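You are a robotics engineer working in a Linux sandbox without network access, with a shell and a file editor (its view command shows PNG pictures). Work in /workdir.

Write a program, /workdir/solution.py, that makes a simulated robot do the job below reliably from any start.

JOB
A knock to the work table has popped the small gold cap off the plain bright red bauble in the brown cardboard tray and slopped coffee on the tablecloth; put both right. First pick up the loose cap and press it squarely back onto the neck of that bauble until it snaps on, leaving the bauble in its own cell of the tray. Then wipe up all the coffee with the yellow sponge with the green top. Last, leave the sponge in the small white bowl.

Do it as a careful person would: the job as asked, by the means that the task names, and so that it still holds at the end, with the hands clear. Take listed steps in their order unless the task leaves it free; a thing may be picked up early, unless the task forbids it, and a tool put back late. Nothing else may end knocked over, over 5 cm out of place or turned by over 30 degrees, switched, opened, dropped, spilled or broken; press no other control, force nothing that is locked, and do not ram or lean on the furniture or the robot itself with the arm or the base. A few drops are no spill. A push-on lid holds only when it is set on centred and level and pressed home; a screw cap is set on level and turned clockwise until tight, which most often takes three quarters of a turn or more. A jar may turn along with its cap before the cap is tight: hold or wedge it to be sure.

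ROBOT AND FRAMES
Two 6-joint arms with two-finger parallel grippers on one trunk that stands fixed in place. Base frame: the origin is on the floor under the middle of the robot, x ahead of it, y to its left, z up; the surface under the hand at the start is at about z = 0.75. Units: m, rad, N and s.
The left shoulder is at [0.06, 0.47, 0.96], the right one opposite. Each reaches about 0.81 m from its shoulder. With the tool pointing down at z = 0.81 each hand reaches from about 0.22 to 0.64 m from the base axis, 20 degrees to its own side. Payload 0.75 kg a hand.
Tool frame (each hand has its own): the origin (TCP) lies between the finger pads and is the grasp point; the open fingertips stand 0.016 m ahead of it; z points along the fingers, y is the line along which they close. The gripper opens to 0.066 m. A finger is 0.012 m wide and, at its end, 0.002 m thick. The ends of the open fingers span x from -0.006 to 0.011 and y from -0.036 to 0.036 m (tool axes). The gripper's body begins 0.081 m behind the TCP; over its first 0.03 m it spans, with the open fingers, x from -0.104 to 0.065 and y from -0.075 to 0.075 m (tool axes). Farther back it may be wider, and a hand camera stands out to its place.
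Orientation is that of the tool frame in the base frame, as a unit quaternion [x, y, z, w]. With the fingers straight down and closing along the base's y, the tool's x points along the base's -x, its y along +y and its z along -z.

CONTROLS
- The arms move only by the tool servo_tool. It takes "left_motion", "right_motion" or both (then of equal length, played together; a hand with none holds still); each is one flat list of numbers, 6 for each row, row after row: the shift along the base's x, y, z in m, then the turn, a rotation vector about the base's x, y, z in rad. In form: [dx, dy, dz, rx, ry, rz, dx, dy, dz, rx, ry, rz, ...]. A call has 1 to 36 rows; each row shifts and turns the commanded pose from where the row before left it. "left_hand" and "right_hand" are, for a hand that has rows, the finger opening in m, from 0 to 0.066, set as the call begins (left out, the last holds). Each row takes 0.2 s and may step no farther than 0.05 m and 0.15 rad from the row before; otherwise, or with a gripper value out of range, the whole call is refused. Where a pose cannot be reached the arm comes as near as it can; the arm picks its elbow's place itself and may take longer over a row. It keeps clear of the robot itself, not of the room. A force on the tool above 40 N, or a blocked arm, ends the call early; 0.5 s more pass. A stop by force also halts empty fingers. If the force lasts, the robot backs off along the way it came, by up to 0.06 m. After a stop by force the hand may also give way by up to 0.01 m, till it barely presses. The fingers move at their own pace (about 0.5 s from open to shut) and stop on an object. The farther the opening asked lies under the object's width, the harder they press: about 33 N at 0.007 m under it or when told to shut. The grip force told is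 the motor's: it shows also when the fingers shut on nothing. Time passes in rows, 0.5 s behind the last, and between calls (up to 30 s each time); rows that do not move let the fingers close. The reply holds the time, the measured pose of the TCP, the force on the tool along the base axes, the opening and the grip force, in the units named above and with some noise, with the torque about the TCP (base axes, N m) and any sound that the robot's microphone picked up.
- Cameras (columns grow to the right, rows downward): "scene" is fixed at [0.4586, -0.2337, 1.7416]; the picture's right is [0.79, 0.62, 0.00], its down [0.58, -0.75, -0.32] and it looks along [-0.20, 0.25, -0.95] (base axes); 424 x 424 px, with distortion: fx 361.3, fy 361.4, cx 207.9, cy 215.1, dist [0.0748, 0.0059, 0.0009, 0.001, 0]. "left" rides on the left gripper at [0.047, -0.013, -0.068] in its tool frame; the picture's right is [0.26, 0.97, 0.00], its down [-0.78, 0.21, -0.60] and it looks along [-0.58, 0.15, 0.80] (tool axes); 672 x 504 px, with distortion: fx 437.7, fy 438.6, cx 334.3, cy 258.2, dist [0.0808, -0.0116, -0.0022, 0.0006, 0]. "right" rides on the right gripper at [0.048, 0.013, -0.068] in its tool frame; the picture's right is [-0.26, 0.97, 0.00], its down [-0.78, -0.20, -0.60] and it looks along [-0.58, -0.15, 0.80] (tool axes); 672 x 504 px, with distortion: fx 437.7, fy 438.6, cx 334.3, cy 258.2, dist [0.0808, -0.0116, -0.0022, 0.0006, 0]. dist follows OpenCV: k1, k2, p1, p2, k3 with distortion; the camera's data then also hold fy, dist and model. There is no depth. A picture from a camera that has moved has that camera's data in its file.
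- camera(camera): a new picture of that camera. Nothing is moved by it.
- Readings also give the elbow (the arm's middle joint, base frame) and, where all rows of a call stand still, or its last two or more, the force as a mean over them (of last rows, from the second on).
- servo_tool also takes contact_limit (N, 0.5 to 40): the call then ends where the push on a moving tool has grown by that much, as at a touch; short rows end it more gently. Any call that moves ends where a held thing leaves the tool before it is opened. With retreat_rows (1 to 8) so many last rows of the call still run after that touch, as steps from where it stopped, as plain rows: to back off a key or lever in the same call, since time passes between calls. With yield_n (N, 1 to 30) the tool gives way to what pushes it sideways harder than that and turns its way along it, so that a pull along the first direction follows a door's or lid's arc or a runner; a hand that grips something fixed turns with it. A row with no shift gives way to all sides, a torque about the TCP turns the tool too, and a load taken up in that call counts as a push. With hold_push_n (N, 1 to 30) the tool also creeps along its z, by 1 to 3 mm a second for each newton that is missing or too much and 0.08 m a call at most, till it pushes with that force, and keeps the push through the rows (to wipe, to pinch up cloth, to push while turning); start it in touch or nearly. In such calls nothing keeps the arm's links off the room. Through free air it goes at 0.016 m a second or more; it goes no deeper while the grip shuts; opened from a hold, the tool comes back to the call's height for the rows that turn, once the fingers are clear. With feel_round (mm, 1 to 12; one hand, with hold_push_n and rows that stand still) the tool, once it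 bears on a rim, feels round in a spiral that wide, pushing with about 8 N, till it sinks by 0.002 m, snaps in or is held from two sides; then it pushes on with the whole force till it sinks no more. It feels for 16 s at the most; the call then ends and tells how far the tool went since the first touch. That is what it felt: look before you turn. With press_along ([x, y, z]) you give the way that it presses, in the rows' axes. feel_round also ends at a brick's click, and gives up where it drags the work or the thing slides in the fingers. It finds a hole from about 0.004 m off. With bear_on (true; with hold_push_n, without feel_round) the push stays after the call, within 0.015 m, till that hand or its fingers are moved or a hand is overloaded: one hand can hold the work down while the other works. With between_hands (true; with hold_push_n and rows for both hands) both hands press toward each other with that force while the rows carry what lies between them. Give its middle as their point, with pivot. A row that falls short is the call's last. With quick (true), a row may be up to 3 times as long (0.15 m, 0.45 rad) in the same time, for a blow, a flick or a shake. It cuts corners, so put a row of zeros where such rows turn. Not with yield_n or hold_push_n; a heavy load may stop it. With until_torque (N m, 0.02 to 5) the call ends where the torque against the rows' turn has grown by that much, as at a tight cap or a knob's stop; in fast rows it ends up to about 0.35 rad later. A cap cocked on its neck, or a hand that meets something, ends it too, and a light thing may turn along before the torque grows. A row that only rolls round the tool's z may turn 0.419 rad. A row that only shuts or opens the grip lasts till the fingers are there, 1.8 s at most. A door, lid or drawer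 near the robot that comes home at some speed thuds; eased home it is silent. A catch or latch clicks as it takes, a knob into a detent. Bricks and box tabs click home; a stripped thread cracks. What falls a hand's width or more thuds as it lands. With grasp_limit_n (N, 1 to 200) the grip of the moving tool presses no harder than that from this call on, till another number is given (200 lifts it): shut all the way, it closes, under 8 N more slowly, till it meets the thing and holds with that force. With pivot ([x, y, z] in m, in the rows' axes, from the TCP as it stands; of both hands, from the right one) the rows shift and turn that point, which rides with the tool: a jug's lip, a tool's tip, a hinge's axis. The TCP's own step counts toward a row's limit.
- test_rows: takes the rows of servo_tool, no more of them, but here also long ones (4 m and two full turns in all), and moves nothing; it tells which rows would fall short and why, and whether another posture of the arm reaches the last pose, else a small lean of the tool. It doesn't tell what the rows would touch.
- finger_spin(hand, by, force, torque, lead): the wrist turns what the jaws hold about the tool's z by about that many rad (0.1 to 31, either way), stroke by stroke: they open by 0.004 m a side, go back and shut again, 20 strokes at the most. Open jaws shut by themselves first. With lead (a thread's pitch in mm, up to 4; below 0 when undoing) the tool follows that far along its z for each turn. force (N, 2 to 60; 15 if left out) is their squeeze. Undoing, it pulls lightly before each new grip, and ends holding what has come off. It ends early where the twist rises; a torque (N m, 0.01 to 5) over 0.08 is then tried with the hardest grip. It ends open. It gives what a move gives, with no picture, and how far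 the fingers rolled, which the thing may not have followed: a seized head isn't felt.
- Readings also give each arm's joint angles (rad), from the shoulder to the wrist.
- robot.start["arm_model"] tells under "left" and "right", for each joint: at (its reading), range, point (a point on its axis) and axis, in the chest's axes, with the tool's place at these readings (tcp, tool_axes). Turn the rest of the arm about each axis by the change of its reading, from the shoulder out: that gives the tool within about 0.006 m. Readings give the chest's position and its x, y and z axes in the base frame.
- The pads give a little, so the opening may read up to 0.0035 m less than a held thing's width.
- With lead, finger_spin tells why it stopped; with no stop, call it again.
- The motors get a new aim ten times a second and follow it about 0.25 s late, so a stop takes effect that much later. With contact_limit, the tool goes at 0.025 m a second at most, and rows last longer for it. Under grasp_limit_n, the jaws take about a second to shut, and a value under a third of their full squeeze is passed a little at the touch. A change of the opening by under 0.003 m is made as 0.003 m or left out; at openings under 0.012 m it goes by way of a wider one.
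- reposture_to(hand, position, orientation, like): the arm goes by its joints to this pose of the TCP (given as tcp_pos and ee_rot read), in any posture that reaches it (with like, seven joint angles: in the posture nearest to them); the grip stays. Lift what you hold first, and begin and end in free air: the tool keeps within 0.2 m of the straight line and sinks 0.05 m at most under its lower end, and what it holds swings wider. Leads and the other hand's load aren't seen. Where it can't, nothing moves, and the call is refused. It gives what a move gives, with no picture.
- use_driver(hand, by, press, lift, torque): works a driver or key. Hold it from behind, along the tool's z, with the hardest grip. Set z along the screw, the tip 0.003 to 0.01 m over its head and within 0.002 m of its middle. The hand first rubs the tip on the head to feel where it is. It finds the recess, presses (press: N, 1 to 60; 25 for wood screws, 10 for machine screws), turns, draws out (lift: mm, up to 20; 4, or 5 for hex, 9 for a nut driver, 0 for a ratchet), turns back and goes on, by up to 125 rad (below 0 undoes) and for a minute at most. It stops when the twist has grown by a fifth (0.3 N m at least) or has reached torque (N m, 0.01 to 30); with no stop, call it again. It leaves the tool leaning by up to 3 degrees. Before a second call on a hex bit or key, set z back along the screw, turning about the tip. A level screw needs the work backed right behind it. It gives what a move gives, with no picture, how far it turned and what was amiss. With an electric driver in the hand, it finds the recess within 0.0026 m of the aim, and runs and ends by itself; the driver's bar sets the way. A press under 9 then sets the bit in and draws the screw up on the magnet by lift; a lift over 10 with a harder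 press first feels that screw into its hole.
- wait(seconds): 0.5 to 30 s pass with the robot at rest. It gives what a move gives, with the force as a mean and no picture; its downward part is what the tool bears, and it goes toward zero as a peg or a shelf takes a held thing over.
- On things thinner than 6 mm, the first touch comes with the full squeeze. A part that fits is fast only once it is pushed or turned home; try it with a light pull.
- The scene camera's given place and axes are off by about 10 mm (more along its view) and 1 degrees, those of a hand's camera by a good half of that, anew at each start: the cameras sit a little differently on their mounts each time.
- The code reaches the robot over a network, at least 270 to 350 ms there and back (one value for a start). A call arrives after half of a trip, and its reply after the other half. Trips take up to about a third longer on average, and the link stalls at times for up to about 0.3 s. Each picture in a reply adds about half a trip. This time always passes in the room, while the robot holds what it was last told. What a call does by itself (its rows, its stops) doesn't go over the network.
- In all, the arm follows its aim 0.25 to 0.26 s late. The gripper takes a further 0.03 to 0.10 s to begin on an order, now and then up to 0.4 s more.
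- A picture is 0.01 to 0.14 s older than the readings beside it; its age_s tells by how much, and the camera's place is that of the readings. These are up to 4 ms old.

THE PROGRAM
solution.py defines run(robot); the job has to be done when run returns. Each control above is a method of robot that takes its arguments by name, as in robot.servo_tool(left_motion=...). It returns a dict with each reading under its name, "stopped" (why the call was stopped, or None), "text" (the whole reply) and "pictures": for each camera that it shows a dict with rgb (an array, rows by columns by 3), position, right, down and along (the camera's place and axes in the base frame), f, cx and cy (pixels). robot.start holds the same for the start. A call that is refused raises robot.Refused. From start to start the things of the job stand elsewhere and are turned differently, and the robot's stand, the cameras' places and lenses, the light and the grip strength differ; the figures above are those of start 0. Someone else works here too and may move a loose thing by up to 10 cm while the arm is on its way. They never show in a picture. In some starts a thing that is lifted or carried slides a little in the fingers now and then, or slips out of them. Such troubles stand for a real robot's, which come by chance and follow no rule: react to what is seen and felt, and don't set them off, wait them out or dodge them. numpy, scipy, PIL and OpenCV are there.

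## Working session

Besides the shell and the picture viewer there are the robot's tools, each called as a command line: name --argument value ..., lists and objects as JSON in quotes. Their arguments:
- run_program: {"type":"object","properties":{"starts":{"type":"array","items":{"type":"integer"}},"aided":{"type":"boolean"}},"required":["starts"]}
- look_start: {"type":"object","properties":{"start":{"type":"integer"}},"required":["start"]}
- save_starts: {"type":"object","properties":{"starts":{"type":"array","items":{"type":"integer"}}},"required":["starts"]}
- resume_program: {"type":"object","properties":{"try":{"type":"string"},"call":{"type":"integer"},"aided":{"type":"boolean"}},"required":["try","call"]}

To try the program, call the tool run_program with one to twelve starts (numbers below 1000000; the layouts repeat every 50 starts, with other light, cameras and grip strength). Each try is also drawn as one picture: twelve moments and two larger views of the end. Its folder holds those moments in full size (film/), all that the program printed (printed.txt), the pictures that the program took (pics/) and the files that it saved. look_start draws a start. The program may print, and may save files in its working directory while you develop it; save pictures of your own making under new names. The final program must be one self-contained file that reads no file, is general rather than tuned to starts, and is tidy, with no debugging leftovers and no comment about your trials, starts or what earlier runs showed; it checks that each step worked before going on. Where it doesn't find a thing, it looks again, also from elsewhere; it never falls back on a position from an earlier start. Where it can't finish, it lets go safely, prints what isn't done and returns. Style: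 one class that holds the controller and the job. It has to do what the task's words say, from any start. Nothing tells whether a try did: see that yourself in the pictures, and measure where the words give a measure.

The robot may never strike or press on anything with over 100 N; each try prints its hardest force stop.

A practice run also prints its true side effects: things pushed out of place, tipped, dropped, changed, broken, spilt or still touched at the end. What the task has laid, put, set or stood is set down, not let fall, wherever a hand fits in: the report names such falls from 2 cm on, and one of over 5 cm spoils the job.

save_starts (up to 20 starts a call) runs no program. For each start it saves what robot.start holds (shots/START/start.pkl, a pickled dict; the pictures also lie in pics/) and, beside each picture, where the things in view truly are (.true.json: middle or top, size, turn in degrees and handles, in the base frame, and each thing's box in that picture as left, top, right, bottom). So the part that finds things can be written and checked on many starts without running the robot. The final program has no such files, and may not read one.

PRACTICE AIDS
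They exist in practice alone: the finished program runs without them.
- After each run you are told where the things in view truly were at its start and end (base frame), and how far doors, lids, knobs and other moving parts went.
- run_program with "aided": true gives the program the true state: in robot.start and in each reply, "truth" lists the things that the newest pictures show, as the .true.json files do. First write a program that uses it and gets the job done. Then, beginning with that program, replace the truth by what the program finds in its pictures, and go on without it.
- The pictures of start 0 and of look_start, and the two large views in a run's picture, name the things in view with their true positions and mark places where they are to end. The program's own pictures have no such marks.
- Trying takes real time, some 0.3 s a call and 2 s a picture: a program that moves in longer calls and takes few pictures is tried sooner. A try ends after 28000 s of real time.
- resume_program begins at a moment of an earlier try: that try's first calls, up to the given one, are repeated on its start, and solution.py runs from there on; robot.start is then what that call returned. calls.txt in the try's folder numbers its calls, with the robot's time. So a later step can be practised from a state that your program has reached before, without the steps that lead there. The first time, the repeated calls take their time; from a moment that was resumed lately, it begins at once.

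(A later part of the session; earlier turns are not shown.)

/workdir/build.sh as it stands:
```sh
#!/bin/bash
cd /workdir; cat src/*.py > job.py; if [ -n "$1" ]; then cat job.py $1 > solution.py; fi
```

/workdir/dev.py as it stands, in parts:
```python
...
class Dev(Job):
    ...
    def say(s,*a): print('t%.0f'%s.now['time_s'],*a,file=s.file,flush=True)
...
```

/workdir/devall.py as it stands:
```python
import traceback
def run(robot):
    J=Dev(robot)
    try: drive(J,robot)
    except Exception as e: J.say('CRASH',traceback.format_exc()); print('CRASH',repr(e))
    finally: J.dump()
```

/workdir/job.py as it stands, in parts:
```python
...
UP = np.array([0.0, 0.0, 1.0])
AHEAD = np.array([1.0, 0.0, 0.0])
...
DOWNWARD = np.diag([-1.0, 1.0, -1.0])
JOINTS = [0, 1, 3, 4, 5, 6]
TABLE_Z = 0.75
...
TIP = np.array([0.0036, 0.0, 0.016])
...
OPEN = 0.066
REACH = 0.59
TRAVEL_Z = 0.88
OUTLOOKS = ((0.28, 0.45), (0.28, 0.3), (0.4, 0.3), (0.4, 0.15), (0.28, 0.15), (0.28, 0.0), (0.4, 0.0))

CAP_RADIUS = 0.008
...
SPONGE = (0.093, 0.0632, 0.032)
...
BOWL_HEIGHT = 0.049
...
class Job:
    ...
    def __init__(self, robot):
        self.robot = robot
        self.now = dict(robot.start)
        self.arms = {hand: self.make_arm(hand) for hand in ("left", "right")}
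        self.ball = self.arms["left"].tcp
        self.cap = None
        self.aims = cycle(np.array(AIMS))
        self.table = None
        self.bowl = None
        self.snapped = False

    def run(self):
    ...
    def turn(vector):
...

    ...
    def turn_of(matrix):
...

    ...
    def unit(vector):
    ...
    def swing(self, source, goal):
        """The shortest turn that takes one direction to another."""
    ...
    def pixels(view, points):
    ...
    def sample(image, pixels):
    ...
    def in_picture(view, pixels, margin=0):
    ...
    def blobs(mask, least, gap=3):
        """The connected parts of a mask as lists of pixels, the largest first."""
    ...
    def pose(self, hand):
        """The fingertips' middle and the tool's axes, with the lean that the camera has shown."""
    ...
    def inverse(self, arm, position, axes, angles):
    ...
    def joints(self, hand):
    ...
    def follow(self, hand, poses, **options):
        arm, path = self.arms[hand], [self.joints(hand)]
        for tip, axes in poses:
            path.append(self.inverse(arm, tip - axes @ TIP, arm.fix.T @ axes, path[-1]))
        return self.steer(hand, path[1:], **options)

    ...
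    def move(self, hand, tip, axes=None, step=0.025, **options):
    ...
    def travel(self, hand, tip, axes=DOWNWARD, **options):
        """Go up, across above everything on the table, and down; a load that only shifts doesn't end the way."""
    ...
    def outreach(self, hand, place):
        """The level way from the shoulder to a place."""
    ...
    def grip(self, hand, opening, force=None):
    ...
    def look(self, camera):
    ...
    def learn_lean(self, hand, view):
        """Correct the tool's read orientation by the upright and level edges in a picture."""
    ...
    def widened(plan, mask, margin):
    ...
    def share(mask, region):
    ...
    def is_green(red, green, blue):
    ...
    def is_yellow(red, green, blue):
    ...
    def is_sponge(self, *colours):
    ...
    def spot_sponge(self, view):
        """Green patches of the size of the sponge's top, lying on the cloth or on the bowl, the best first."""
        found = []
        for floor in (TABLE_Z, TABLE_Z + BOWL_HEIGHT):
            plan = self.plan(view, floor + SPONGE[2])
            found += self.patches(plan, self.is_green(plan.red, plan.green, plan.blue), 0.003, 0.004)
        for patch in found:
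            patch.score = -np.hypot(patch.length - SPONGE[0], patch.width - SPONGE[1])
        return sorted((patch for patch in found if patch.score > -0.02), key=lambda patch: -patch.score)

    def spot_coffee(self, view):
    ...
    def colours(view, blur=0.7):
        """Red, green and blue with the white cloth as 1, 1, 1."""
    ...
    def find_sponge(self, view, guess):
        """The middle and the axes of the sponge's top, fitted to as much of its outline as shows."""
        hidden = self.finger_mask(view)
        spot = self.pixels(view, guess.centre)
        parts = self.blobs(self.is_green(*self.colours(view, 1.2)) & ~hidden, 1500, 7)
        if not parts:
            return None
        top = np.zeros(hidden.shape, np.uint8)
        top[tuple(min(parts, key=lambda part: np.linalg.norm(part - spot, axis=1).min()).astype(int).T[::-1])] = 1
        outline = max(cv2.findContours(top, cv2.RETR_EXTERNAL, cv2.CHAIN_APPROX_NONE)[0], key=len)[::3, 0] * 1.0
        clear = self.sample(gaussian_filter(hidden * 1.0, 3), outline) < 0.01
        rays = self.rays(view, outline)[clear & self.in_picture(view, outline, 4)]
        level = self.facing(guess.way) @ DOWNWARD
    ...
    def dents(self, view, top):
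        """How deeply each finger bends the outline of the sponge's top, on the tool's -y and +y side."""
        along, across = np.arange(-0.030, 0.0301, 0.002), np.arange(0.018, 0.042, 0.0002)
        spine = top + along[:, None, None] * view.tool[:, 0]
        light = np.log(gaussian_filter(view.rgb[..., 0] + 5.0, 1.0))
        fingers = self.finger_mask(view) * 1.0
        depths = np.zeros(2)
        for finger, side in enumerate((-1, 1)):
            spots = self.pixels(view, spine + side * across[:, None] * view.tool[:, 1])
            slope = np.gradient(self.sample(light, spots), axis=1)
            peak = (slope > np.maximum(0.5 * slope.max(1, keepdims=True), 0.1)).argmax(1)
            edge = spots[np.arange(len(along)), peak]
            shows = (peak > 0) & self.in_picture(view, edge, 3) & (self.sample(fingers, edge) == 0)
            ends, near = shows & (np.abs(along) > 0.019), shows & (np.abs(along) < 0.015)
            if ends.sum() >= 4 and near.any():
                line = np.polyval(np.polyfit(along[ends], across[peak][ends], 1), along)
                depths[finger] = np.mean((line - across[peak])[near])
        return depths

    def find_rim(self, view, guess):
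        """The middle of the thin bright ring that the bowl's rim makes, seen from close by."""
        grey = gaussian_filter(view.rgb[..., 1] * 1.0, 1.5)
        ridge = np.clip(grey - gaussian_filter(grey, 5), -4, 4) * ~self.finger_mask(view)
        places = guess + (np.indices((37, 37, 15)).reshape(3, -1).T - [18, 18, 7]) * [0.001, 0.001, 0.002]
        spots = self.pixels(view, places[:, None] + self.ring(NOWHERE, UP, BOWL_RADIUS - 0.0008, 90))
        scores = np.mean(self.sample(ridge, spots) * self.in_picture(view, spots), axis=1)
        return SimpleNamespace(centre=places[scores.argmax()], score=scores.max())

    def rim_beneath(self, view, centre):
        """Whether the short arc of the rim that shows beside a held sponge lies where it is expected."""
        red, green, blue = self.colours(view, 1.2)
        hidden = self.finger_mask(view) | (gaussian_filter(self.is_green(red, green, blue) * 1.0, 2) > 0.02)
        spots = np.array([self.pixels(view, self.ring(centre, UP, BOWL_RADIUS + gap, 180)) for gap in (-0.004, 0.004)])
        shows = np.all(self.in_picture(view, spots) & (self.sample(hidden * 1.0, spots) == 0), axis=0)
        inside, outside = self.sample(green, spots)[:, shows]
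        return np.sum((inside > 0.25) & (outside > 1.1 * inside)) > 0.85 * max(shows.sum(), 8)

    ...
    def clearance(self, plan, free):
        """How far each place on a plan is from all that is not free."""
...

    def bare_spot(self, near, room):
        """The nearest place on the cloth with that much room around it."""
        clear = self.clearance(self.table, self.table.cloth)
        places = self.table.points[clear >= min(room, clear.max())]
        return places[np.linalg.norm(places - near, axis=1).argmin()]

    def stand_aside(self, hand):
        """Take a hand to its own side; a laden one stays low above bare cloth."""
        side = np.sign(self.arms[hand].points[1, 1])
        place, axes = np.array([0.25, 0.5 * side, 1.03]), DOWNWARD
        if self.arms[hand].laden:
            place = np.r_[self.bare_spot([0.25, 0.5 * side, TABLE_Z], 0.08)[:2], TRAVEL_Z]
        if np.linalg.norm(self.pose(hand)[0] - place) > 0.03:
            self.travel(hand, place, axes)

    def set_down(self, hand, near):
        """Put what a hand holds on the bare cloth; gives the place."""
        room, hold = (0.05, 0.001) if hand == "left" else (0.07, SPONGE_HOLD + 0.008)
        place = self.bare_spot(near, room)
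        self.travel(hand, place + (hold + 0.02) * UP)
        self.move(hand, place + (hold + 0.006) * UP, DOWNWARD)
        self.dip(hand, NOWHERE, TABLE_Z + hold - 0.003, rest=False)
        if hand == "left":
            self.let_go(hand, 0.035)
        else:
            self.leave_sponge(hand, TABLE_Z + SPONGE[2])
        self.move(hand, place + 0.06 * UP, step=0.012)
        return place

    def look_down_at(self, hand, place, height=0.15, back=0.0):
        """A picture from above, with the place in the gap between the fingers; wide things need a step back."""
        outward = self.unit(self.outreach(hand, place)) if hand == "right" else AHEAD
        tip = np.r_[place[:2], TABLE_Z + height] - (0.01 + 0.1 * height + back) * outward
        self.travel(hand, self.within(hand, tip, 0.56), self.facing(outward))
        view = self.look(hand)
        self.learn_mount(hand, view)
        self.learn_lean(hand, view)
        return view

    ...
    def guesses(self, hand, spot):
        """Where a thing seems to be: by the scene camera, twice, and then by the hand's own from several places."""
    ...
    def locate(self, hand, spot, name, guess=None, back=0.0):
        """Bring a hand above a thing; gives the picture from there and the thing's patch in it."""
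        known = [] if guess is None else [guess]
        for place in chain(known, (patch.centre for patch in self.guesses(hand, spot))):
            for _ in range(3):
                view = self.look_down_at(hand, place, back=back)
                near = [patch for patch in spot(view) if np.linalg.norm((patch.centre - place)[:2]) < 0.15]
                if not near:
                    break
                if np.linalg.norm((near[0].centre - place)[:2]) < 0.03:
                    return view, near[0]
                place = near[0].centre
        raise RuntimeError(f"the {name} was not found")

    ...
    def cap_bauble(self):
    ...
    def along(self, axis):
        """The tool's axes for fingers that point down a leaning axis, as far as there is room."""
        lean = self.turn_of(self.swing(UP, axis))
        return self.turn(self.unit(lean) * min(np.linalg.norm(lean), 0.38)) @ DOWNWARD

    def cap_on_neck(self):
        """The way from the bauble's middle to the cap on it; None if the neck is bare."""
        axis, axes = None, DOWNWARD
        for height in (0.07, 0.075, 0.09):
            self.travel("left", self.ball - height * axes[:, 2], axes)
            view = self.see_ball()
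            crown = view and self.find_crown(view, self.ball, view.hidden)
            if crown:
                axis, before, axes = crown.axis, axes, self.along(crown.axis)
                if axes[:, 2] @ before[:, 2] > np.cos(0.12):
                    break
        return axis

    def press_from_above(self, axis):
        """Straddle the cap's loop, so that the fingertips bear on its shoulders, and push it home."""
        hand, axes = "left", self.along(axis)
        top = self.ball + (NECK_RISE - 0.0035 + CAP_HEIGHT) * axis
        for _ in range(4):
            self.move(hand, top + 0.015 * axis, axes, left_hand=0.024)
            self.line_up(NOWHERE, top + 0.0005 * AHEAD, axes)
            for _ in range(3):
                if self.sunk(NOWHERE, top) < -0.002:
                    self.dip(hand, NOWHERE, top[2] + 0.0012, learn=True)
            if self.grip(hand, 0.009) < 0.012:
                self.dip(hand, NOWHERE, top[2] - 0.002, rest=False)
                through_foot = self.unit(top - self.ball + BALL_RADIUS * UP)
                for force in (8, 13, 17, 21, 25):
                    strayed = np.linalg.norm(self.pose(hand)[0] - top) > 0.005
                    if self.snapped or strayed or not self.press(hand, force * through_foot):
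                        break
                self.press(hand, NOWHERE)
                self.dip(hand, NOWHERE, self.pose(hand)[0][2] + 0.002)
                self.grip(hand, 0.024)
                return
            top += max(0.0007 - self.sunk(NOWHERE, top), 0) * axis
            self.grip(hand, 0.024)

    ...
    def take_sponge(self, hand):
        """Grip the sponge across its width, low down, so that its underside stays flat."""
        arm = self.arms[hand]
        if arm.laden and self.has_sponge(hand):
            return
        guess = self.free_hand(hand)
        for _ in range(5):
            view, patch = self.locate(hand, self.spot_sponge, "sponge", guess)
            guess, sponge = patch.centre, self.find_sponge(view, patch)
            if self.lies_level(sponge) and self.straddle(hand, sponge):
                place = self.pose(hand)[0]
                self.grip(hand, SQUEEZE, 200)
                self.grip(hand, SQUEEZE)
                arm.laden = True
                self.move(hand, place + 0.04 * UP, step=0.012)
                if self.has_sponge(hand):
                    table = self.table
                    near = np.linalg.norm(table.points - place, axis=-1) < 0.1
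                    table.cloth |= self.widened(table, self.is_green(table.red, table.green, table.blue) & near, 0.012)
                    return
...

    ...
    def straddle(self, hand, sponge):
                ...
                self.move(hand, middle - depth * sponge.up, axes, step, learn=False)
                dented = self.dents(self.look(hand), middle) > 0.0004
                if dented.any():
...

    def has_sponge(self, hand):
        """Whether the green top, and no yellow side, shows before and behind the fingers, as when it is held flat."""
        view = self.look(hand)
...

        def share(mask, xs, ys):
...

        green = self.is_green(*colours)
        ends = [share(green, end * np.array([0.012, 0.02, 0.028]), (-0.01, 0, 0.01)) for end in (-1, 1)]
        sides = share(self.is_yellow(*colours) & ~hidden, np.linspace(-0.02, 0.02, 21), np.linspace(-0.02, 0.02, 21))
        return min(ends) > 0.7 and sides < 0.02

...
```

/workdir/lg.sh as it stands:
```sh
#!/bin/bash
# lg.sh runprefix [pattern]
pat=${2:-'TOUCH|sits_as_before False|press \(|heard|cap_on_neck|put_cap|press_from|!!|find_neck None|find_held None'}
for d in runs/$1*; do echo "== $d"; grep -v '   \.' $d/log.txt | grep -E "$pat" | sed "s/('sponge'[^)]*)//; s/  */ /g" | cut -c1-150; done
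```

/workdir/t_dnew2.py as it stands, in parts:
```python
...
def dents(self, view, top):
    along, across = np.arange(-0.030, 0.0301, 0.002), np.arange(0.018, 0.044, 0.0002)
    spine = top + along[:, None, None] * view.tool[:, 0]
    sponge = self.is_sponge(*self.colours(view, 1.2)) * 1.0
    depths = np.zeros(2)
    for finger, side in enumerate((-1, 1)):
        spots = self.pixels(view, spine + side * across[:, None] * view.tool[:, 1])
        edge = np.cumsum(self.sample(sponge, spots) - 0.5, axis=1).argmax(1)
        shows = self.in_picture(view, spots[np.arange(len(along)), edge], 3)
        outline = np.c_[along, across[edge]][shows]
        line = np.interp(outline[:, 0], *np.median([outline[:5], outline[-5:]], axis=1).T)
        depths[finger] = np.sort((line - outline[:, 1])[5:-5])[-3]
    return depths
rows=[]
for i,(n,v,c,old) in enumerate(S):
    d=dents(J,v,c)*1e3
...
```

```bash
cd /workdir && python - <<'E'
def sub(f,a,b,n=1):
    s=open('src/'+f).read(); assert s.count(a)==n,(f,a,s.count(a)); open('src/'+f,'w').write(s.replace(a,b))
# C: reach guard
sub('00_head.py','REACH = 0.59\n','REACH = 0.59\nWRIST = 0.2\nSTRETCH = 0.6\n')
sub('00_head.py','JOINTS =','CROSSWISE = np.array([[0.0, 1.0, 0.0], [1.0, 0.0, 0.0], [0.0, 0.0, -1.0]])\nJOINTS =')
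sub('15_arm.py','''        arm, path = self.arms[hand], [self.joints(hand)]
        for tip, axes in poses:
            path.append(self.inverse(arm, tip - axes @ TIP, arm.fix.T @ axes, path[-1]))
''','''        """Lead the fingertips through poses, as near to them as the elbow stays bent."""
        arm, path = self.arms[hand], [self.joints(hand)]
        for tip, axes in poses:
            position, facing = tip - axes @ TIP, arm.fix.T @ axes
            wrist = position - WRIST * facing[:, 2] - arm.points[1]
            position -= self.unit(wrist) * max(np.linalg.norm(wrist) - STRETCH, 0)
            path.append(self.inverse(arm, position, facing, path[-1]))
''')
sub('38_seek.py','''    def bare_spot(self, near, room):
        """The nearest place on the cloth with that much room around it."""
        clear = self.clearance(self.table, self.table.cloth)
''','''    def bare_spot(self, hand, near, room):
        """The nearest place on the cloth that is in easy reach and has that much room around it."""
        reach = np.linalg.norm(self.outreach(hand, self.table.points), axis=-1)
        clear = self.clearance(self.table, self.table.cloth) * ((reach > 0.22) & (reach < 0.52))
''')
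sub('38_seek.py','self.bare_spot([0.25','self.bare_spot(hand, [0.25')
sub('38_seek.py','(0.05, 0.001) if hand == "left" else (0.07,','(0.065, 0.001) if hand == "left" else (0.08,')
sub('38_seek.py','self.bare_spot(near, room)\n        self.travel','self.bare_spot(hand, near, room)\n        self.travel')
# B: viewpoints
sub('38_seek.py','''        """A picture from above, with the place in the gap between the fingers; wide things need a step back."""
        outward = self.unit(self.outreach(hand, place)) if hand == "right" else AHEAD
        tip = np.r_[place[:2], TABLE_Z + height] - (0.01 + 0.1 * height + back) * outward
''','''        """A picture from above, with the place between open fingers or beside shut ones; wide things need room."""
        outward = self.unit(self.outreach(hand, place)) if hand == "right" else AHEAD
        tip = np.r_[place[:2], TABLE_Z + height] - (0.01 + 0.1 * height + back) * outward
        if self.arms[hand].laden:
            tip += 0.02 * outward - 0.075 * np.cross(UP, outward)
''')
sub('38_seek.py','''        for place in chain(known, (patch.centre for patch in self.guesses(hand, spot))):
            for _ in range(3):
                view = self.look_down_at(hand, place, back=back)
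''','''        places = chain(known, (patch.centre for patch in self.guesses(hand, spot)))
        for place, height in zip(places, cycle((0.15, 0.16, 0.2, 0.18))):
            for _ in range(3):
                view = self.look_down_at(hand, place, height, back)
''')
# D: dents and the sponge's upper face
s=open('src/34_sponge_fit.py').read()
a=s.index("        along, across = np.arange(-0.030"); b=s.index("    def find_rim")
s=s[:a]+'''        along, across = np.arange(-0.030, 0.0301, 0.002), np.arange(0.018, 0.044, 0.0002)
        spine = top + along[:, None, None] * view.tool[:, 0]
        sponge = self.is_top(*self.colours(view, 1.2)) * 1.0
        depths = np.full(2, np.inf)
        for finger, side in enumerate((-1, 1)):
            spots = self.pixels(view, spine + side * across[:, None] * view.tool[:, 1])
            edge = np.cumsum(self.sample(sponge, spots) - 0.5, axis=1).argmax(1)
            outline = np.c_[along, across[edge]][self.in_picture(view, spots[np.arange(len(along)), edge], 3)]
            if len(outline) > 15:
                line = np.interp(outline[:, 0], *np.median([outline[:5], outline[-5:]], axis=1).T)
                depths[finger] = np.sort((line - outline[:, 1])[5:-5])[-3]
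        return depths

'''+s[b:]
open('src/34_sponge_fit.py','w').write(s)
sub('34_sponge_fit.py','self.blobs(self.is_green(','self.blobs(self.is_top(')
sub('34_sponge_fit.py','gaussian_filter(self.is_green(','gaussian_filter(self.is_top(')
sub('05_init.py','        self.bowl = None\n','        self.bowl = None\n        self.is_top = self.is_green\n')
sub('25_plan.py','''        """Green patches of the size of the sponge's top, lying on the cloth or on the bowl, the best first."""
        found = []
        for floor in (TABLE_Z, TABLE_Z + BOWL_HEIGHT):
            plan = self.plan(view, floor + SPONGE[2])
            found += self.patches(plan, self.is_green(plan.red, plan.green, plan.blue), 0.003, 0.004)
        for patch in found:
            patch.score = -np.hypot(patch.length - SPONGE[0], patch.width - SPONGE[1])
        return sorted((patch for patch in found if patch.score > -0.02), key=lambda patch: -patch.score)
''','''        """Patches like the sponge's top, on the cloth or on the bowl, the best first; yellow if it has rolled over."""
        plans = [self.plan(view, floor + SPONGE[2]) for floor in (TABLE_Z, TABLE_Z + BOWL_HEIGHT)]
        found = []
        for colour in (self.is_green, self.is_yellow)[:1 + self.sponge_handled]:
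            patches = [patch for plan in plans
                       for patch in self.patches(plan, colour(plan.red, plan.green, plan.blue), 0.003, 0.004)]
            for patch in patches:
                patch.colour, patch.score = colour, -np.hypot(patch.length - SPONGE[0], patch.width - SPONGE[1])
            found += sorted((patch for patch in patches if patch.score > -0.02), key=lambda patch: -patch.score)
        return found
''')
sub('05_init.py','        self.snapped = False\n','        self.sponge_handled = False\n        self.snapped = False\n')
sub('50_sponge.py','''            guess, sponge = patch.centre, self.find_sponge(view, patch)
''','''            guess, self.is_top, self.sponge_handled = patch.centre, patch.colour, True
            sponge = self.find_sponge(view, patch)
''')
sub('50_sponge.py','self.widened(table, self.is_green(','self.widened(table, self.is_top(')
sub('50_sponge.py','middle) > 0.0004','middle) > 0.0007')
sub('50_sponge.py','Whether the green top, and no yellow side, shows','Whether the top, and no side, shows')
sub('50_sponge.py','''        green = self.is_green(*colours)
        ends = [share(green, end * np.array([0.012, 0.02, 0.028]), (-0.01, 0, 0.01)) for end in (-1, 1)]
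        sides = share(self.is_yellow(*colours) & ~hidden, np.linspace(-0.02, 0.02, 21), np.linspace(-0.02, 0.02, 21))
''','''        top, between = self.is_top(*colours), np.linspace(-0.02, 0.02, 21)
        ends = [share(top, end * np.array([0.012, 0.02, 0.028]), (-0.01, 0, 0.01)) for end in (-1, 1)]
        sides = share(self.is_sponge(*colours) & ~top & ~hidden, between, between)
''')
# A: crosswise press
sub('40_cap.py','''        """The tool's axes for fingers that point down a leaning axis, as far as there is room."""
        lean = self.turn_of(self.swing(UP, axis))
        return self.turn(self.unit(lean) * min(np.linalg.norm(lean), 0.38)) @ DOWNWARD
''','''        """The left tool's axes, tipped so that the fingers point down a leaning axis, as far as there is room."""
        lean, axes = self.turn_of(self.swing(UP, axis)), self.pose("left")[1]
        return self.turn(self.unit(lean) * min(np.linalg.norm(lean), 0.38)) @ self.swing(-axes[:, 2], UP) @ axes
''')
sub('40_cap.py','''        """The way from the bauble's middle to the cap on it; None if the neck is bare."""
        axis, axes = None, DOWNWARD
        for height in (0.07, 0.075, 0.09):
''','''        """The way from the bauble's middle to the cap on it; None if the neck is bare.

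        The hand turns crosswise, so that its fingers face the flat sides of the cap's loop.
        """
        axis, axes = None, CROSSWISE
        self.travel("left", self.ball + 0.08 * UP, self.along(UP))
        self.move("left", self.ball + 0.09 * UP, axes)
        self.learn_lean("left", self.look("left"))
        for height in (0.07, 0.075, 0.09):
''')
sub('40_cap.py','top + 0.0005 * AHEAD, axes)','top - 0.0005 * axes[:, 0], axes)')
sub('40_cap.py','self.grip(hand, 0.009) < 0.012','self.grip(hand, 0.008) < 0.012')
E
./build.sh && awk 'length>120' job.py; python -m pyflakes job.py 2>&1 | head; for n in 313 314 315 316; do echo == $n; sed -n '30,75p' runs/058_start$n/calls.txt | cut -c1-110 | tr '\n' '|' | cut -c1-2200; done
```

```text
python3.13: No module named pyflakes
== 313
30 65.0 s servo_tool|31 67.0 s servo_tool|32 69.1 s servo_tool|33 71.2 s servo_tool|34 73.2 s servo_tool|35 75.2 s servo_tool|36 77.3 s servo_tool|37 78.9 s servo_tool|38 81.3 s servo_tool|39 83.7 s servo_tool|40 84.0 s camera|41 86.6 s servo_tool|42 87.0 s camera|43 89.3 s servo_tool|44 91.3 s servo_tool|45 93.4 s servo_tool|46 95.0 s servo_tool|47 96.2 s servo_tool|48 97.5 s servo_tool|49 98.7 s servo_tool|50 100.0 s servo_tool|51 101.6 s servo_tool|52 103.9 s servo_tool|53 104.2 s camera|54 106.6 s servo_tool|55 108.7 s servo_tool|56 110.7 s servo_tool|57 112.8 s servo_tool|58 114.8 s servo_tool|59 116.8 s servo_tool|60 118.9 s servo_tool|61 121.5 s servo_tool|62 123.2 s servo_tool|63 124.8 s servo_tool|64 126.1 s servo_tool|65 127.3 s servo_tool|66 128.6 s servo_tool|67 129.8 s servo_tool|68 132.5 s servo_tool|69 134.1 s servo_tool|70 136.4 s servo_tool|71 136.7 s camera|72 138.7 s servo_tool|73 143.9 s servo_tool|74 144.3 s camera|75 149.7 s servo_tool|
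== 314
30 63.4 s servo_tool|31 64.7 s servo_tool|32 65.9 s servo_tool|33 67.5 s servo_tool|34 69.8 s servo_tool|35 70.1 s camera|36 72.1 s servo_tool|37 77.0 s servo_tool|38 77.3 s camera|39 83.1 s servo_tool|40 83.5 s camera|41 89.3 s servo_tool|42 89.6 s camera|43 92.0 s servo_tool|44 92.4 s camera|45 97.6 s servo_tool|46 98.0 s camera|47 101.8 s servo_tool|48 103.8 s servo_tool|49 104.2 s camera|50 107.2 s servo_tool|51 109.2 s servo_tool|52 111.3 s servo_tool|53 113.4 s servo_tool|54 115.5 s servo_tool|55 115.9 s camera|56 119.4 s servo_tool|57 119.8 s camera|58 122.9 s servo_tool|59 123.3 s camera|60 126.8 s servo_tool|61 128.9 s servo_tool|62 129.2 s camera|63 131.9 s servo_tool|64 134.0 s servo_tool|65 134.4 s camera|66 140.6 s servo_tool|67 140.9 s camera|68 142.2 s camera|69 144.8 s servo_tool|70 145.1 s camera|71 150.3 s servo_tool|72 150.7 s camera|73 156.4 s servo_tool|74 156.8 s camera|75 159.2 s servo_tool|
== 315
30 62.9 s servo_tool|31 63.2 s camera|32 65.8 s servo_tool|33 66.1 s camera|34 68.4 s servo_tool|35 70.4 s servo_tool|36 72.4 s servo_tool|37 74.4 s servo_tool|38 76.4 s servo_tool|39 78.4 s servo_tool|40 80.4 s servo_tool|41 82.4 s servo_tool|42 84.0 s servo_tool|43 85.2 s servo_tool|44 86.5 s servo_tool|45 87.7 s servo_tool|46 88.9 s servo_tool|47 90.5 s servo_tool|48 92.7 s servo_tool|49 93.0 s camera|50 95.3 s servo_tool|51 97.3 s servo_tool|52 99.3 s servo_tool|53 101.3 s servo_tool|54 103.4 s servo_tool|55 105.4 s servo_tool|56 107.8 s servo_tool|57 109.8 s servo_tool|58 111.4 s servo_tool|59 112.7 s servo_tool|60 113.9 s servo_tool|61 115.1 s servo_tool|62 117.5 s servo_tool|63 118.9 s servo_tool|64 121.1 s servo_tool|65 121.4 s camera|66 123.9 s servo_tool|67 124.2 s camera|68 126.6 s servo_tool|69 128.6 s servo_tool|70 130.6 s servo_tool|71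 132.6 s servo_tool|72 134.6 s servo_tool|73 136.6 s servo_tool|74 138.6 s servo_tool|75 140.6 s servo_tool|
== 316
30 64.2 s servo_tool|31 66.3 s servo_tool|32 68.3 s servo_tool|33 70.4 s servo_tool|34 72.4 s servo_tool|35 74.0 s servo_tool|36 76.5 s servo_tool|37 78.7 s servo_tool|38 79.0 s camera|39 83.6 s servo_tool|40 85.7 s servo_tool|41 87.3 s servo_tool|42 88.9 s servo_tool|43 91.8 s servo_tool|44 95.6 s servo_tool|45 96.0 s camera|46 98.4 s servo_tool|47 101.6 s servo_tool|48 101.9 s camera|49 105.5 s servo_tool|50 105.8 s camera|51 108.1 s servo_tool|52 110.1 s servo_tool|53 112.2 s servo_tool|54 114.2 s servo_tool|55 115.8 s servo_tool|56 118.3 s servo_tool|57 120.3 s servo_tool|58 120.6 s camera|59 122.9 s servo_tool|60 125.3 s servo_tool|61 129.2 s servo_tool|62 129.5 s camera|63 132.1 s servo_tool|64 132.4 s camera|65 134.9 s servo_tool|66 135.2 s camera|67 137.8 s servo_tool|68 138.2 s camera|69 140.5 s servo_tool|70 142.5 s servo_tool|71 144.5 s servo_tool|72 146.6 s servo_tool|73 148.6 s servo_tool|74 150.9 s servo_tool|75 152.9 s servo_tool|
```

```bash
cd /workdir && cat > devx.py <<'E'
def drive(J,robot):
    press=J.press
    J.press=lambda hand,force: False if J.arms[hand].laden and force[2]>5 else press(hand,force)
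    J.cap_bauble(); J.say('END snapped',J.snapped); print('snapped',J.snapped,'t',J.now['time_s']); J.stand_aside('left')
E
cat devbase.py devall.py devx.py > dev.py; ./build.sh dev.py; python -c "import solution"
```

```text
(no output)
```

run_program --starts '[313,315,316,320,319,311]'

```text
start 313: the program ran to its end; ended at 141 s after 70 calls; force stops 0; side effects: sponge was laid on the spill, not wiped over it; picture: runs/061_start313/film.png
truly, at the start (base frame, m): plain bauble middle [0.374, 0.228, 0.786], turned -90.0 degrees; sponge middle [0.293, -0.303, 0.766]; weighing bowl middle [0.468, -0.308, 0.774], turned 179.0 degrees; bauble cap middle [0.374, 0.084, 0.823], turned -90.0 degrees; bauble cap middle [0.374, 0.012, 0.823], turned -90.0 degrees; bauble cap middle [0.374, 0.156, 0.823], turned -90.0 degrees; bauble cap middle [0.446, 0.084, 0.823], turned -90.0 degrees; plain bauble middle [0.374, 0.084, 0.786], turned -90.0 degrees; plain bauble middle [0.374, 0.012, 0.786], turned -90.0 degrees; bauble cap middle [0.446, 0.156, 0.823], turned -90.0 degrees; plain bauble middle [0.374, 0.156, 0.786], turned -90.0 degrees; plain bauble middle [0.446, 0.084, 0.786], turned -90.0 degrees; plain bauble middle [0.446, 0.156, 0.786], turned -90.0 degrees; bauble tray middle [0.41, 0.12, 0.764], turned -90.0 degrees; bauble cap middle [0.29, -0.03, 0.759], turned -90.0 degrees; bauble cap middle [0.446, 0.228, 0.823], turned -90.0 degrees
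truly, at the end (base frame, m): plain bauble middle [0.375, 0.228, 0.786], turned -90.0 degrees; sponge middle [0.293, -0.303, 0.766]; weighing bowl middle [0.468, -0.308, 0.774], turned 179.0 degrees; bauble cap middle [0.375, 0.229, 0.823], turned -95.0 degrees; rubber stamp middle [0.54, -0.44, 0.789], turned -90.0 degrees; bauble cap middle [0.446, 0.228, 0.823], turned -90.0 degrees; gift card middle [0.545, -0.56, 0.75], turned -90.0 degrees; plain bauble middle [0.446, 0.228, 0.786], turned -90.0 degrees; white print blank middle [0.545, 0.41, 0.751], turned -90.0 degrees; bauble cap middle [0.374, 0.156, 0.823], turned -90.0 degrees
truly, parts that move: kitchen scale tare button slides from 0 (shut) to 2 (open) mm: -0 at the start, -0 to -0 on the way, -0 at the end; turntable switch slides from 0 (shut) to 14 (open) mm: 0 at the start, 0 to 0 on the way, 0 at the end
snapped True t 134.2

start 315: the program ran to its end; ended at 207 s after 108 calls; force stops 0; side effects: sponge was laid on the spill, not wiped over it; picture: runs/061_start315/film.png
truly, at the start (base frame, m): plain bauble middle [0.374, 0.278, 0.786], turned -90.0 degrees; sponge middle [0.276, -0.133, 0.766]; weighing bowl middle [0.433, -0.282, 0.774], turned 90.0 degrees; bauble cap middle [0.374, 0.206, 0.823], turned -90.0 degrees; bauble cap middle [0.374, 0.134, 0.823], turned -90.0 degrees; bauble cap middle [0.446, 0.206, 0.823], turned -90.0 degrees; bauble cap middle [0.446, 0.134, 0.823], turned -90.0 degrees; bauble cap middle [0.446, 0.278, 0.823], turned -90.0 degrees; plain bauble middle [0.374, 0.206, 0.786], turned -90.0 degrees; plain bauble middle [0.374, 0.134, 0.786], turned -90.0 degrees; bauble cap middle [0.374, 0.062, 0.823], turned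 -90.0 degrees; plain bauble middle [0.446, 0.206, 0.786], turned -90.0 degrees; plain bauble middle [0.446, 0.134, 0.786], turned -90.0 degrees; plain bauble middle [0.446, 0.278, 0.786], turned -90.0 degrees; bauble tray middle [0.41, 0.17, 0.764], turned -90.0 degrees; plain bauble middle [0.374, 0.062, 0.786], turned -90.0 degrees
truly, at the end (base frame, m): plain bauble middle [0.374, 0.279, 0.786], turned -90.0 degrees; sponge middle [0.276, -0.133, 0.766]; weighing bowl middle [0.433, -0.282, 0.774], turned 90.0 degrees; bauble cap middle [0.375, 0.28, 0.823], turned -79.0 degrees; bauble cap middle [0.446, 0.278, 0.823], turned -90.0 degrees; bauble cap middle [0.374, 0.206, 0.823], turned -90.0 degrees; plain bauble middle [0.446, 0.278, 0.786], turned -90.0 degrees; rubber stamp middle [0.54, -0.39, 0.789], turned -90.0 degrees; gift card middle [0.545, -0.51, 0.75], turned -90.0 degrees; white print blank middle [0.545, 0.46, 0.751], turned -90.0 degrees; plain bauble middle [0.374, 0.206, 0.786], turned -90.0 degrees; bauble cap middle [0.446, 0.206, 0.823], turned -90.0 degrees; cash box key middle [0.52, -0.723, 0.79], turned to 0.0 degrees (shut 0.0, open 90.0); plain bauble middle [0.446, 0.206, 0.786], turned -90.0 degrees
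truly, parts that move: kitchen scale tare button slides from 0 (shut) to 2 (open) mm: -0 at the start, -0 to -0 on the way, -0 at the end; turntable switch slides from 0 (shut) to 14 (open) mm: 0 at the start, 0 to 0 on the way, 0 at the end; heat press switch slides from 0 (shut) to 14 (open) mm: 0 at the start, 0 to 0 on the way, 0 at the end; cash box key turns from 0 (shut) to 90 (open) degrees: 0 at the start, 0 to 0 on the way, 0 at the end
snapped True t 200.6

start 316: the program ran to its end; ended at 156 s after 79 calls; force stops 0; side effects: sponge was laid on the spill, not wiped over it; picture: runs/061_start316/film.png
truly, at the start (base frame, m): plain bauble middle [0.374, 0.278, 0.786], turned -90.0 degrees; sponge middle [0.275, -0.125, 0.766]; weighing bowl middle [0.44, -0.264, 0.774], turned 74.0 degrees; bauble cap middle [0.374, 0.134, 0.823], turned -90.0 degrees; bauble cap middle [0.374, 0.062, 0.823], turned -90.0 degrees; bauble cap middle [0.374, 0.206, 0.823], turned -90.0 degrees; bauble cap middle [0.446, 0.134, 0.823], turned -90.0 degrees; plain bauble middle [0.374, 0.134, 0.786], turned -90.0 degrees; bauble cap middle [0.446, 0.206, 0.823], turned -90.0 degrees; plain bauble middle [0.374, 0.062, 0.786], turned -90.0 degrees; plain bauble middle [0.374, 0.206, 0.786], turned -90.0 degrees; plain bauble middle [0.446, 0.134, 0.786], turned -90.0 degrees; plain bauble middle [0.446, 0.206, 0.786], turned -90.0 degrees; bauble cap middle [0.446, 0.278, 0.823], turned -90.0 degrees; bauble tray middle [0.41, 0.17, 0.764], turned -90.0 degrees; bauble cap middle [0.29, 0.02, 0.759], turned -90.0 degrees
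truly, at the end (base frame, m): plain bauble middle [0.374, 0.277, 0.786], turned -91.0 degrees; sponge middle [0.275, -0.125, 0.766]; weighing bowl middle [0.44, -0.264, 0.774], turned 74.0 degrees; bauble cap middle [0.374, 0.276, 0.823], turned -71.0 degrees; bauble cap middle [0.446, 0.278, 0.823], turned -90.0 degrees; bauble cap middle [0.374, 0.206, 0.823], turned -90.0 degrees; plain bauble middle [0.446, 0.278, 0.786], turned -90.0 degrees; rubber stamp middle [0.54, -0.39, 0.789], turned -90.0 degrees; plain bauble middle [0.374, 0.206, 0.786], turned -90.0 degrees; white print blank middle [0.545, 0.46, 0.751], turned -90.0 degrees; bauble cap middle [0.446, 0.206, 0.823], turned -90.0 degrees; gift card middle [0.545, -0.51, 0.75], turned -90.0 degrees; cash box key middle [0.52, -0.723, 0.79], turned to 0.0 degrees (shut 0.0, open 90.0); plain bauble middle [0.446, 0.206, 0.786], turned -90.0 degrees; engraver switch middle [0.634, 0.287, 0.95], slid to 0.0 (shut 0.0, open 0.014)
truly, parts that move: kitchen scale tare button slides from 0 (shut) to 2 (open) mm: -0 at the start, -0 to -0 on the way, -0 at the end; turntable switch slides from 0 (shut) to 14 (open) mm: 0 at the start, 0 to 0 on the way, 0 at the end; engraver switch slides from 0 (shut) to 14 (open) mm: 0 at the start, 0 to 0 on the way, 0 at the end; cash box key turns from 0 (shut) to 90 (open) degrees: 0 at the start, 0 to 0 on the way, 0 at the end
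snapped True t 149.2

start 320: the program ran to its end; ended at 127 s after 65 calls; force stops 0; side effects: sponge was laid on the spill, not wiped over it; picture: runs/061_start320/film.png
truly, at the start (base frame, m): plain bauble middle [0.324, 0.278, 0.786], turned -90.0 degrees; sponge middle [0.277, -0.347, 0.766]; weighing bowl middle [0.41, -0.25, 0.774], turned -90.0 degrees; bauble cap middle [0.324, 0.134, 0.823], turned -90.0 degrees; bauble cap middle [0.324, 0.206, 0.823], turned -90.0 degrees; bauble cap middle [0.396, 0.134, 0.823], turned -90.0 degrees; bauble cap middle [0.324, 0.062, 0.823], turned -90.0 degrees; bauble cap middle [0.396, 0.206, 0.823], turned -90.0 degrees; plain bauble middle [0.324, 0.134, 0.786], turned -90.0 degrees; plain bauble middle [0.324, 0.206, 0.786], turned -90.0 degrees; bauble cap middle [0.396, 0.278, 0.823], turned -90.0 degrees; plain bauble middle [0.396, 0.134, 0.786], turned -90.0 degrees; plain bauble middle [0.324, 0.062, 0.786], turned -90.0 degrees; plain bauble middle [0.396, 0.206, 0.786], turned -90.0 degrees; bauble tray middle [0.36, 0.17, 0.764], turned -90.0 degrees; plain bauble middle [0.396, 0.278, 0.786], turned -90.0 degrees
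truly, at the end (base frame, m): plain bauble middle [0.324, 0.279, 0.786], turned -90.0 degrees; sponge middle [0.277, -0.347, 0.766]; weighing bowl middle [0.41, -0.25, 0.774], turned -90.0 degrees; bauble cap middle [0.323, 0.281, 0.823], turned -106.0 degrees; bauble cap middle [0.396, 0.278, 0.823], turned -90.0 degrees; plain bauble middle [0.396, 0.278, 0.786], turned -90.0 degrees; rubber stamp middle [0.49, -0.39, 0.789], turned -90.0 degrees; bauble cap middle [0.324, 0.206, 0.823], turned -90.0 degrees; white print blank middle [0.495, 0.46, 0.751], turned -90.0 degrees; gift card middle [0.495, -0.51, 0.75], turned -90.0 degrees; bauble cap middle [0.396, 0.206, 0.823], turned -90.0 degrees; plain bauble middle [0.324, 0.206, 0.786], turned -90.0 degrees; engraver switch middle [0.584, 0.287, 0.95], slid to 0.0 (shut 0.0, open 0.014); start key middle [0.63, 0.34, 0.987], slid to -0.0 (shut 0.0, open 0.002); plain bauble middle [0.396, 0.206, 0.786], turned -90.0 degrees; coin middle [0.565, -0.53, 0.751], turned -90.0 degrees
truly, parts that move: kitchen scale tare button slides from 0 (shut) to 2 (open) mm: -0 at the start, -0 to -0 on the way, -0 at the end; engraver switch slides from 0 (shut) to 14 (open) mm: 0 at the start, 0 to 0 on the way, 0 at the end; start key slides from 0 (shut) to 2 (open) mm: -0 at the start, -0 to -0 on the way, -0 at the end; cash box lid turns from 0 (shut) to 105 (open) degrees: -0 at the start, -0 to -0 on the way, -0 at the end; turntable switch slides from 0 (shut) to 14 (open) mm: 0 at the start, 0 to 0 on the way, 0 at the end
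snapped True t 120.7

start 319: the program ran to its end; ended at 127 s after 62 calls; force stops 0; side effects: sponge was laid on the spill, not wiped over it; picture: runs/061_start319/film.png
truly, at the start (base frame, m): plain bauble middle [0.324, 0.278, 0.786], turned -90.0 degrees; sponge middle [0.253, -0.242, 0.766]; weighing bowl middle [0.394, -0.295, 0.774], turned 24.0 degrees; bauble cap middle [0.324, 0.062, 0.823], turned -90.0 degrees; bauble cap middle [0.324, 0.134, 0.823], turned -90.0 degrees; kitchen scale tare button middle [0.489, -0.155, 0.769], slid to -0.0 (shut 0.0, open 0.002); bauble cap middle [0.324, 0.206, 0.823], turned -90.0 degrees; bauble cap middle [0.396, 0.134, 0.823], turned -90.0 degrees; plain bauble middle [0.324, 0.062, 0.786], turned -90.0 degrees; plain bauble middle [0.324, 0.134, 0.786], turned -90.0 degrees; bauble cap middle [0.396, 0.206, 0.823], turned -90.0 degrees; plain bauble middle [0.324, 0.206, 0.786], turned -90.0 degrees; transfer sheet middle [0.52, -0.28, 0.751], its own corners [[0.475, -0.235, 0.75], [0.475, -0.325, 0.75], [0.565, -0.325, 0.75], [0.565, -0.235, 0.75]], 100% lying open; plain bauble middle [0.396, 0.134, 0.786], turned -90.0 degrees; bauble cap middle [0.24, 0.02, 0.759], turned -90.0 degrees; rubber stamp middle [0.49, -0.39, 0.789], turned -90.0 degrees
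truly, at the end (base frame, m): plain bauble middle [0.325, 0.278, 0.786], turned -90.0 degrees; sponge middle [0.253, -0.242, 0.766]; weighing bowl middle [0.394, -0.295, 0.774], turned 24.0 degrees; bauble cap middle [0.325, 0.277, 0.823], turned -98.0 degrees; bauble cap middle [0.396, 0.278, 0.823], turned -90.0 degrees; plain bauble middle [0.396, 0.278, 0.786], turned -90.0 degrees; bauble cap middle [0.324, 0.206, 0.823], turned -90.0 degrees; rubber stamp middle [0.49, -0.39, 0.789], turned -90.0 degrees; white print blank middle [0.495, 0.46, 0.751], turned -90.0 degrees; gift card middle [0.495, -0.51, 0.75], turned -90.0 degrees; bauble cap middle [0.396, 0.206, 0.823], turned -90.0 degrees; plain bauble middle [0.324, 0.206, 0.786], turned -90.0 degrees; engraver switch middle [0.584, 0.287, 0.95], slid to 0.0 (shut 0.0, open 0.014); cash box key middle [0.47, -0.723, 0.79], turned to 0.0 degrees (shut 0.0, open 90.0); start key middle [0.63, 0.34, 0.987], slid to -0.0 (shut 0.0, open 0.002); plain bauble middle [0.396, 0.206, 0.786], turned -90.0 degrees
truly, parts that move: kitchen scale tare button slides from 0 (shut) to 2 (open) mm: -0 at the start, -0 to -0 on the way, -0 at the end; engraver switch slides from 0 (shut) to 14 (open) mm: 0 at the start, 0 to 0 on the way, 0 at the end; start key slides from 0 (shut) to 2 (open) mm: -0 at the start, -0 to -0 on the way, -0 at the end; turntable switch slides from 0 (shut) to 14 (open) mm: 0 at the start, 0 to 0 on the way, 0 at the end; cash box key turns from 0 (shut) to 90 (open) degrees: 0 at the start, 0 to 0 on the way, 0 at the end
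snapped True t 120.4

start 311: the program ran to its end; ended at 571 s after 294 calls; force stops 0; side effects: sponge was laid on the spill, not wiped over it; picture: runs/061_start311/film.png
truly, at the start (base frame, m): plain bauble middle [0.374, 0.228, 0.786], turned -90.0 degrees; sponge middle [0.299, -0.252, 0.766]; weighing bowl middle [0.442, -0.356, 0.774], turned -81.0 degrees; bauble cap middle [0.374, 0.156, 0.823], turned -90.0 degrees; bauble cap middle [0.446, 0.156, 0.823], turned -90.0 degrees; bauble cap middle [0.374, 0.084, 0.823], turned -90.0 degrees; bauble cap middle [0.446, 0.084, 0.823], turned -90.0 degrees; bauble cap middle [0.446, 0.228, 0.823], turned -90.0 degrees; plain bauble middle [0.374, 0.156, 0.786], turned -90.0 degrees; plain bauble middle [0.446, 0.156, 0.786], turned -90.0 degrees; plain bauble middle [0.374, 0.084, 0.786], turned -90.0 degrees; bauble cap middle [0.374, 0.012, 0.823], turned -90.0 degrees; plain bauble middle [0.446, 0.084, 0.786], turned -90.0 degrees; plain bauble middle [0.446, 0.228, 0.786], turned -90.0 degrees; bauble tray middle [0.41, 0.12, 0.764], turned -90.0 degrees; plain bauble middle [0.374, 0.012, 0.786], turned -90.0 degrees
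truly, at the end (base frame, m): plain bauble middle [0.372, 0.227, 0.786], turned -90.0 degrees; sponge middle [0.299, -0.252, 0.766]; weighing bowl middle [0.442, -0.356, 0.774], turned -81.0 degrees; bauble cap middle [0.379, 0.225, 0.823], turned -93.0 degrees; heat press switch middle [0.534, 0.527, 0.771], slid to 0.0 (shut 0.0, open 0.014); rubber stamp middle [0.54, -0.44, 0.789], turned -90.0 degrees; bauble cap middle [0.446, 0.227, 0.823], turned -90.0 degrees; gift card middle [0.545, -0.56, 0.75], turned -90.0 degrees; plain bauble middle [0.445, 0.227, 0.786], turned -90.0 degrees; white print blank middle [0.545, 0.41, 0.751], turned -90.0 degrees; bauble cap middle [0.374, 0.155, 0.823], turned -90.0 degrees
truly, parts that move: kitchen scale tare button slides from 0 (shut) to 2 (open) mm: -0 at the start, -0 to -0 on the way, -0 at the end; turntable switch slides from 0 (shut) to 14 (open) mm: 0 at the start, 0 to 0 on the way, 0 at the end; heat press switch slides from 0 (shut) to 14 (open) mm: 0 at the start, 0 to 0 on the way, 0 at the end
snapped True t 564.4
```

```bash
cd /workdir && ./lg.sh 061 'TOUCH|sits_as_before False|heard|cap_on_neck|press_from|set_upright|set_down|right_bare|find_neck None|find_held None|END' | sed 's/aim.*//; s/!! *//' | cut -c1-100
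```

```text
== runs/061_start311
t78 TOUCH False off [ 1. -0.4 0.9] 
t96 TOUCH False off [0.4 0.3 1.3] 
t100 > set_down (left [269.8 230.5 784.6])
t114 set_down [296. 300. 750.]
t114 > right_bare_neck ()
t119 > set_upright ([152.6 -31.4 987.8] 0.0325)
t186 TOUCH False off [ 0.3 -0.5 0.7] 
t200 TOUCH False off [ 1. -1.1 0.6] 
t226 TOUCH False off [ 0.2 -0.6 0.7] 
t246 TOUCH False off [ 0.4 -0.4 0.9] 
t258 TOUCH False off [ 0.2 -0.2 0.4] 
t272 TOUCH False off [ 1.3 -0.8 2.8] 
t290 TOUCH False off [ 1.3 -0.5 2.7] 
t314 TOUCH False off [ 1.6 -0.1 2.6] 
t340 TOUCH False off [ 1.2 -1.3 2.5] 
t352 TOUCH False off [ 0.8 -0.7 2.5] 
t366 TOUCH False off [ 1.2 -0.6 1.8] 
t371 sits_as_before False
t371 > set_down (left [270.7 229.5 784.3])
t385 set_down [296. 300. 750.]
t385 > right_bare_neck ()
t439 TOUCH False off [ 1.1 -0.2 2. ] 
t465 TOUCH False off [ 0.9 -0.4 1.8] 
t483 TOUCH True off [-0.1 0.9 -2. ] 
t502 cap_on_neck [486.3 32.6 873.2]
t502 > set_upright ([486.3 32.6 873.2] 0.035)
t526 cap_on_neck [204.5 -17.9 978.7]
t526 > press_from_above ([204.5 -17.9 978.7])
t548 heard: snap
t564 cap_on_neck [216.3 -21.8 976.1]
t564 END snapped True
== runs/061_start313
t76 TOUCH False off [ 1.3 -1.4 1.4] 
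t92 TOUCH True off [-0.4 0.3 -2. ] 
t106 cap_on_neck [-12. 34. 999.4]
t106 > press_from_above ([-12. 34. 999.4])
t122 heard: snap
t134 cap_on_neck [ 18. 52. 998.5]
t134 END snapped True
== runs/061_start315
t70 TOUCH False off [-0.6 0.5 -0.4] 
t82 TOUCH False off [-0.3 0.4 -0.5] 
t107 TOUCH False off [ 0.8 0.5 -0.9] 
t133 TOUCH False off [-0.5 0.9 -0.8] 
t147 TOUCH True off [-0.4 0.9 -3.9] 
t160 cap_on_neck [-12. 46. 998.9]
t160 > press_from_above ([-12. 46. 998.9])
t189 heard: snap
t201 cap_on_neck [-12. 46. 998.9]
t201 END snapped True
== runs/061_start316
t74 TOUCH False off [ 0.4 -1.7 0.8] 
t86 TOUCH False off [ 0.4 -0.2 -0.1] 
t100 TOUCH True off [-0.7 0.7 -2.6] 
t113 cap_on_neck [-46. 0. 998.9]
t113 > press_from_above ([-46. 0. 998.9])
t137 heard: snap
t149 cap_on_neck [-18. -12. 999.8]
t149 END snapped True
== runs/061_start319
t74 TOUCH True off [-0.5 0.4 -2.8] 
t87 cap_on_neck [ -6. 18. 999.8]
t87 > press_from_above ([ -6. 18. 999.8])
t108 heard: snap
t120 cap_on_neck [ 6. 18. 999.8]
t120 END snapped True
== runs/061_start320
t69 TOUCH True off [-1.5 0.7 -3.4] 
t82 cap_on_neck [-22. 28. 999.4]
t82 > press_from_above ([-22. 28. 999.4])
t109 heard: snap
t121 cap_on_neck [-18. 56. 998.3]
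t121 END snapped True
```

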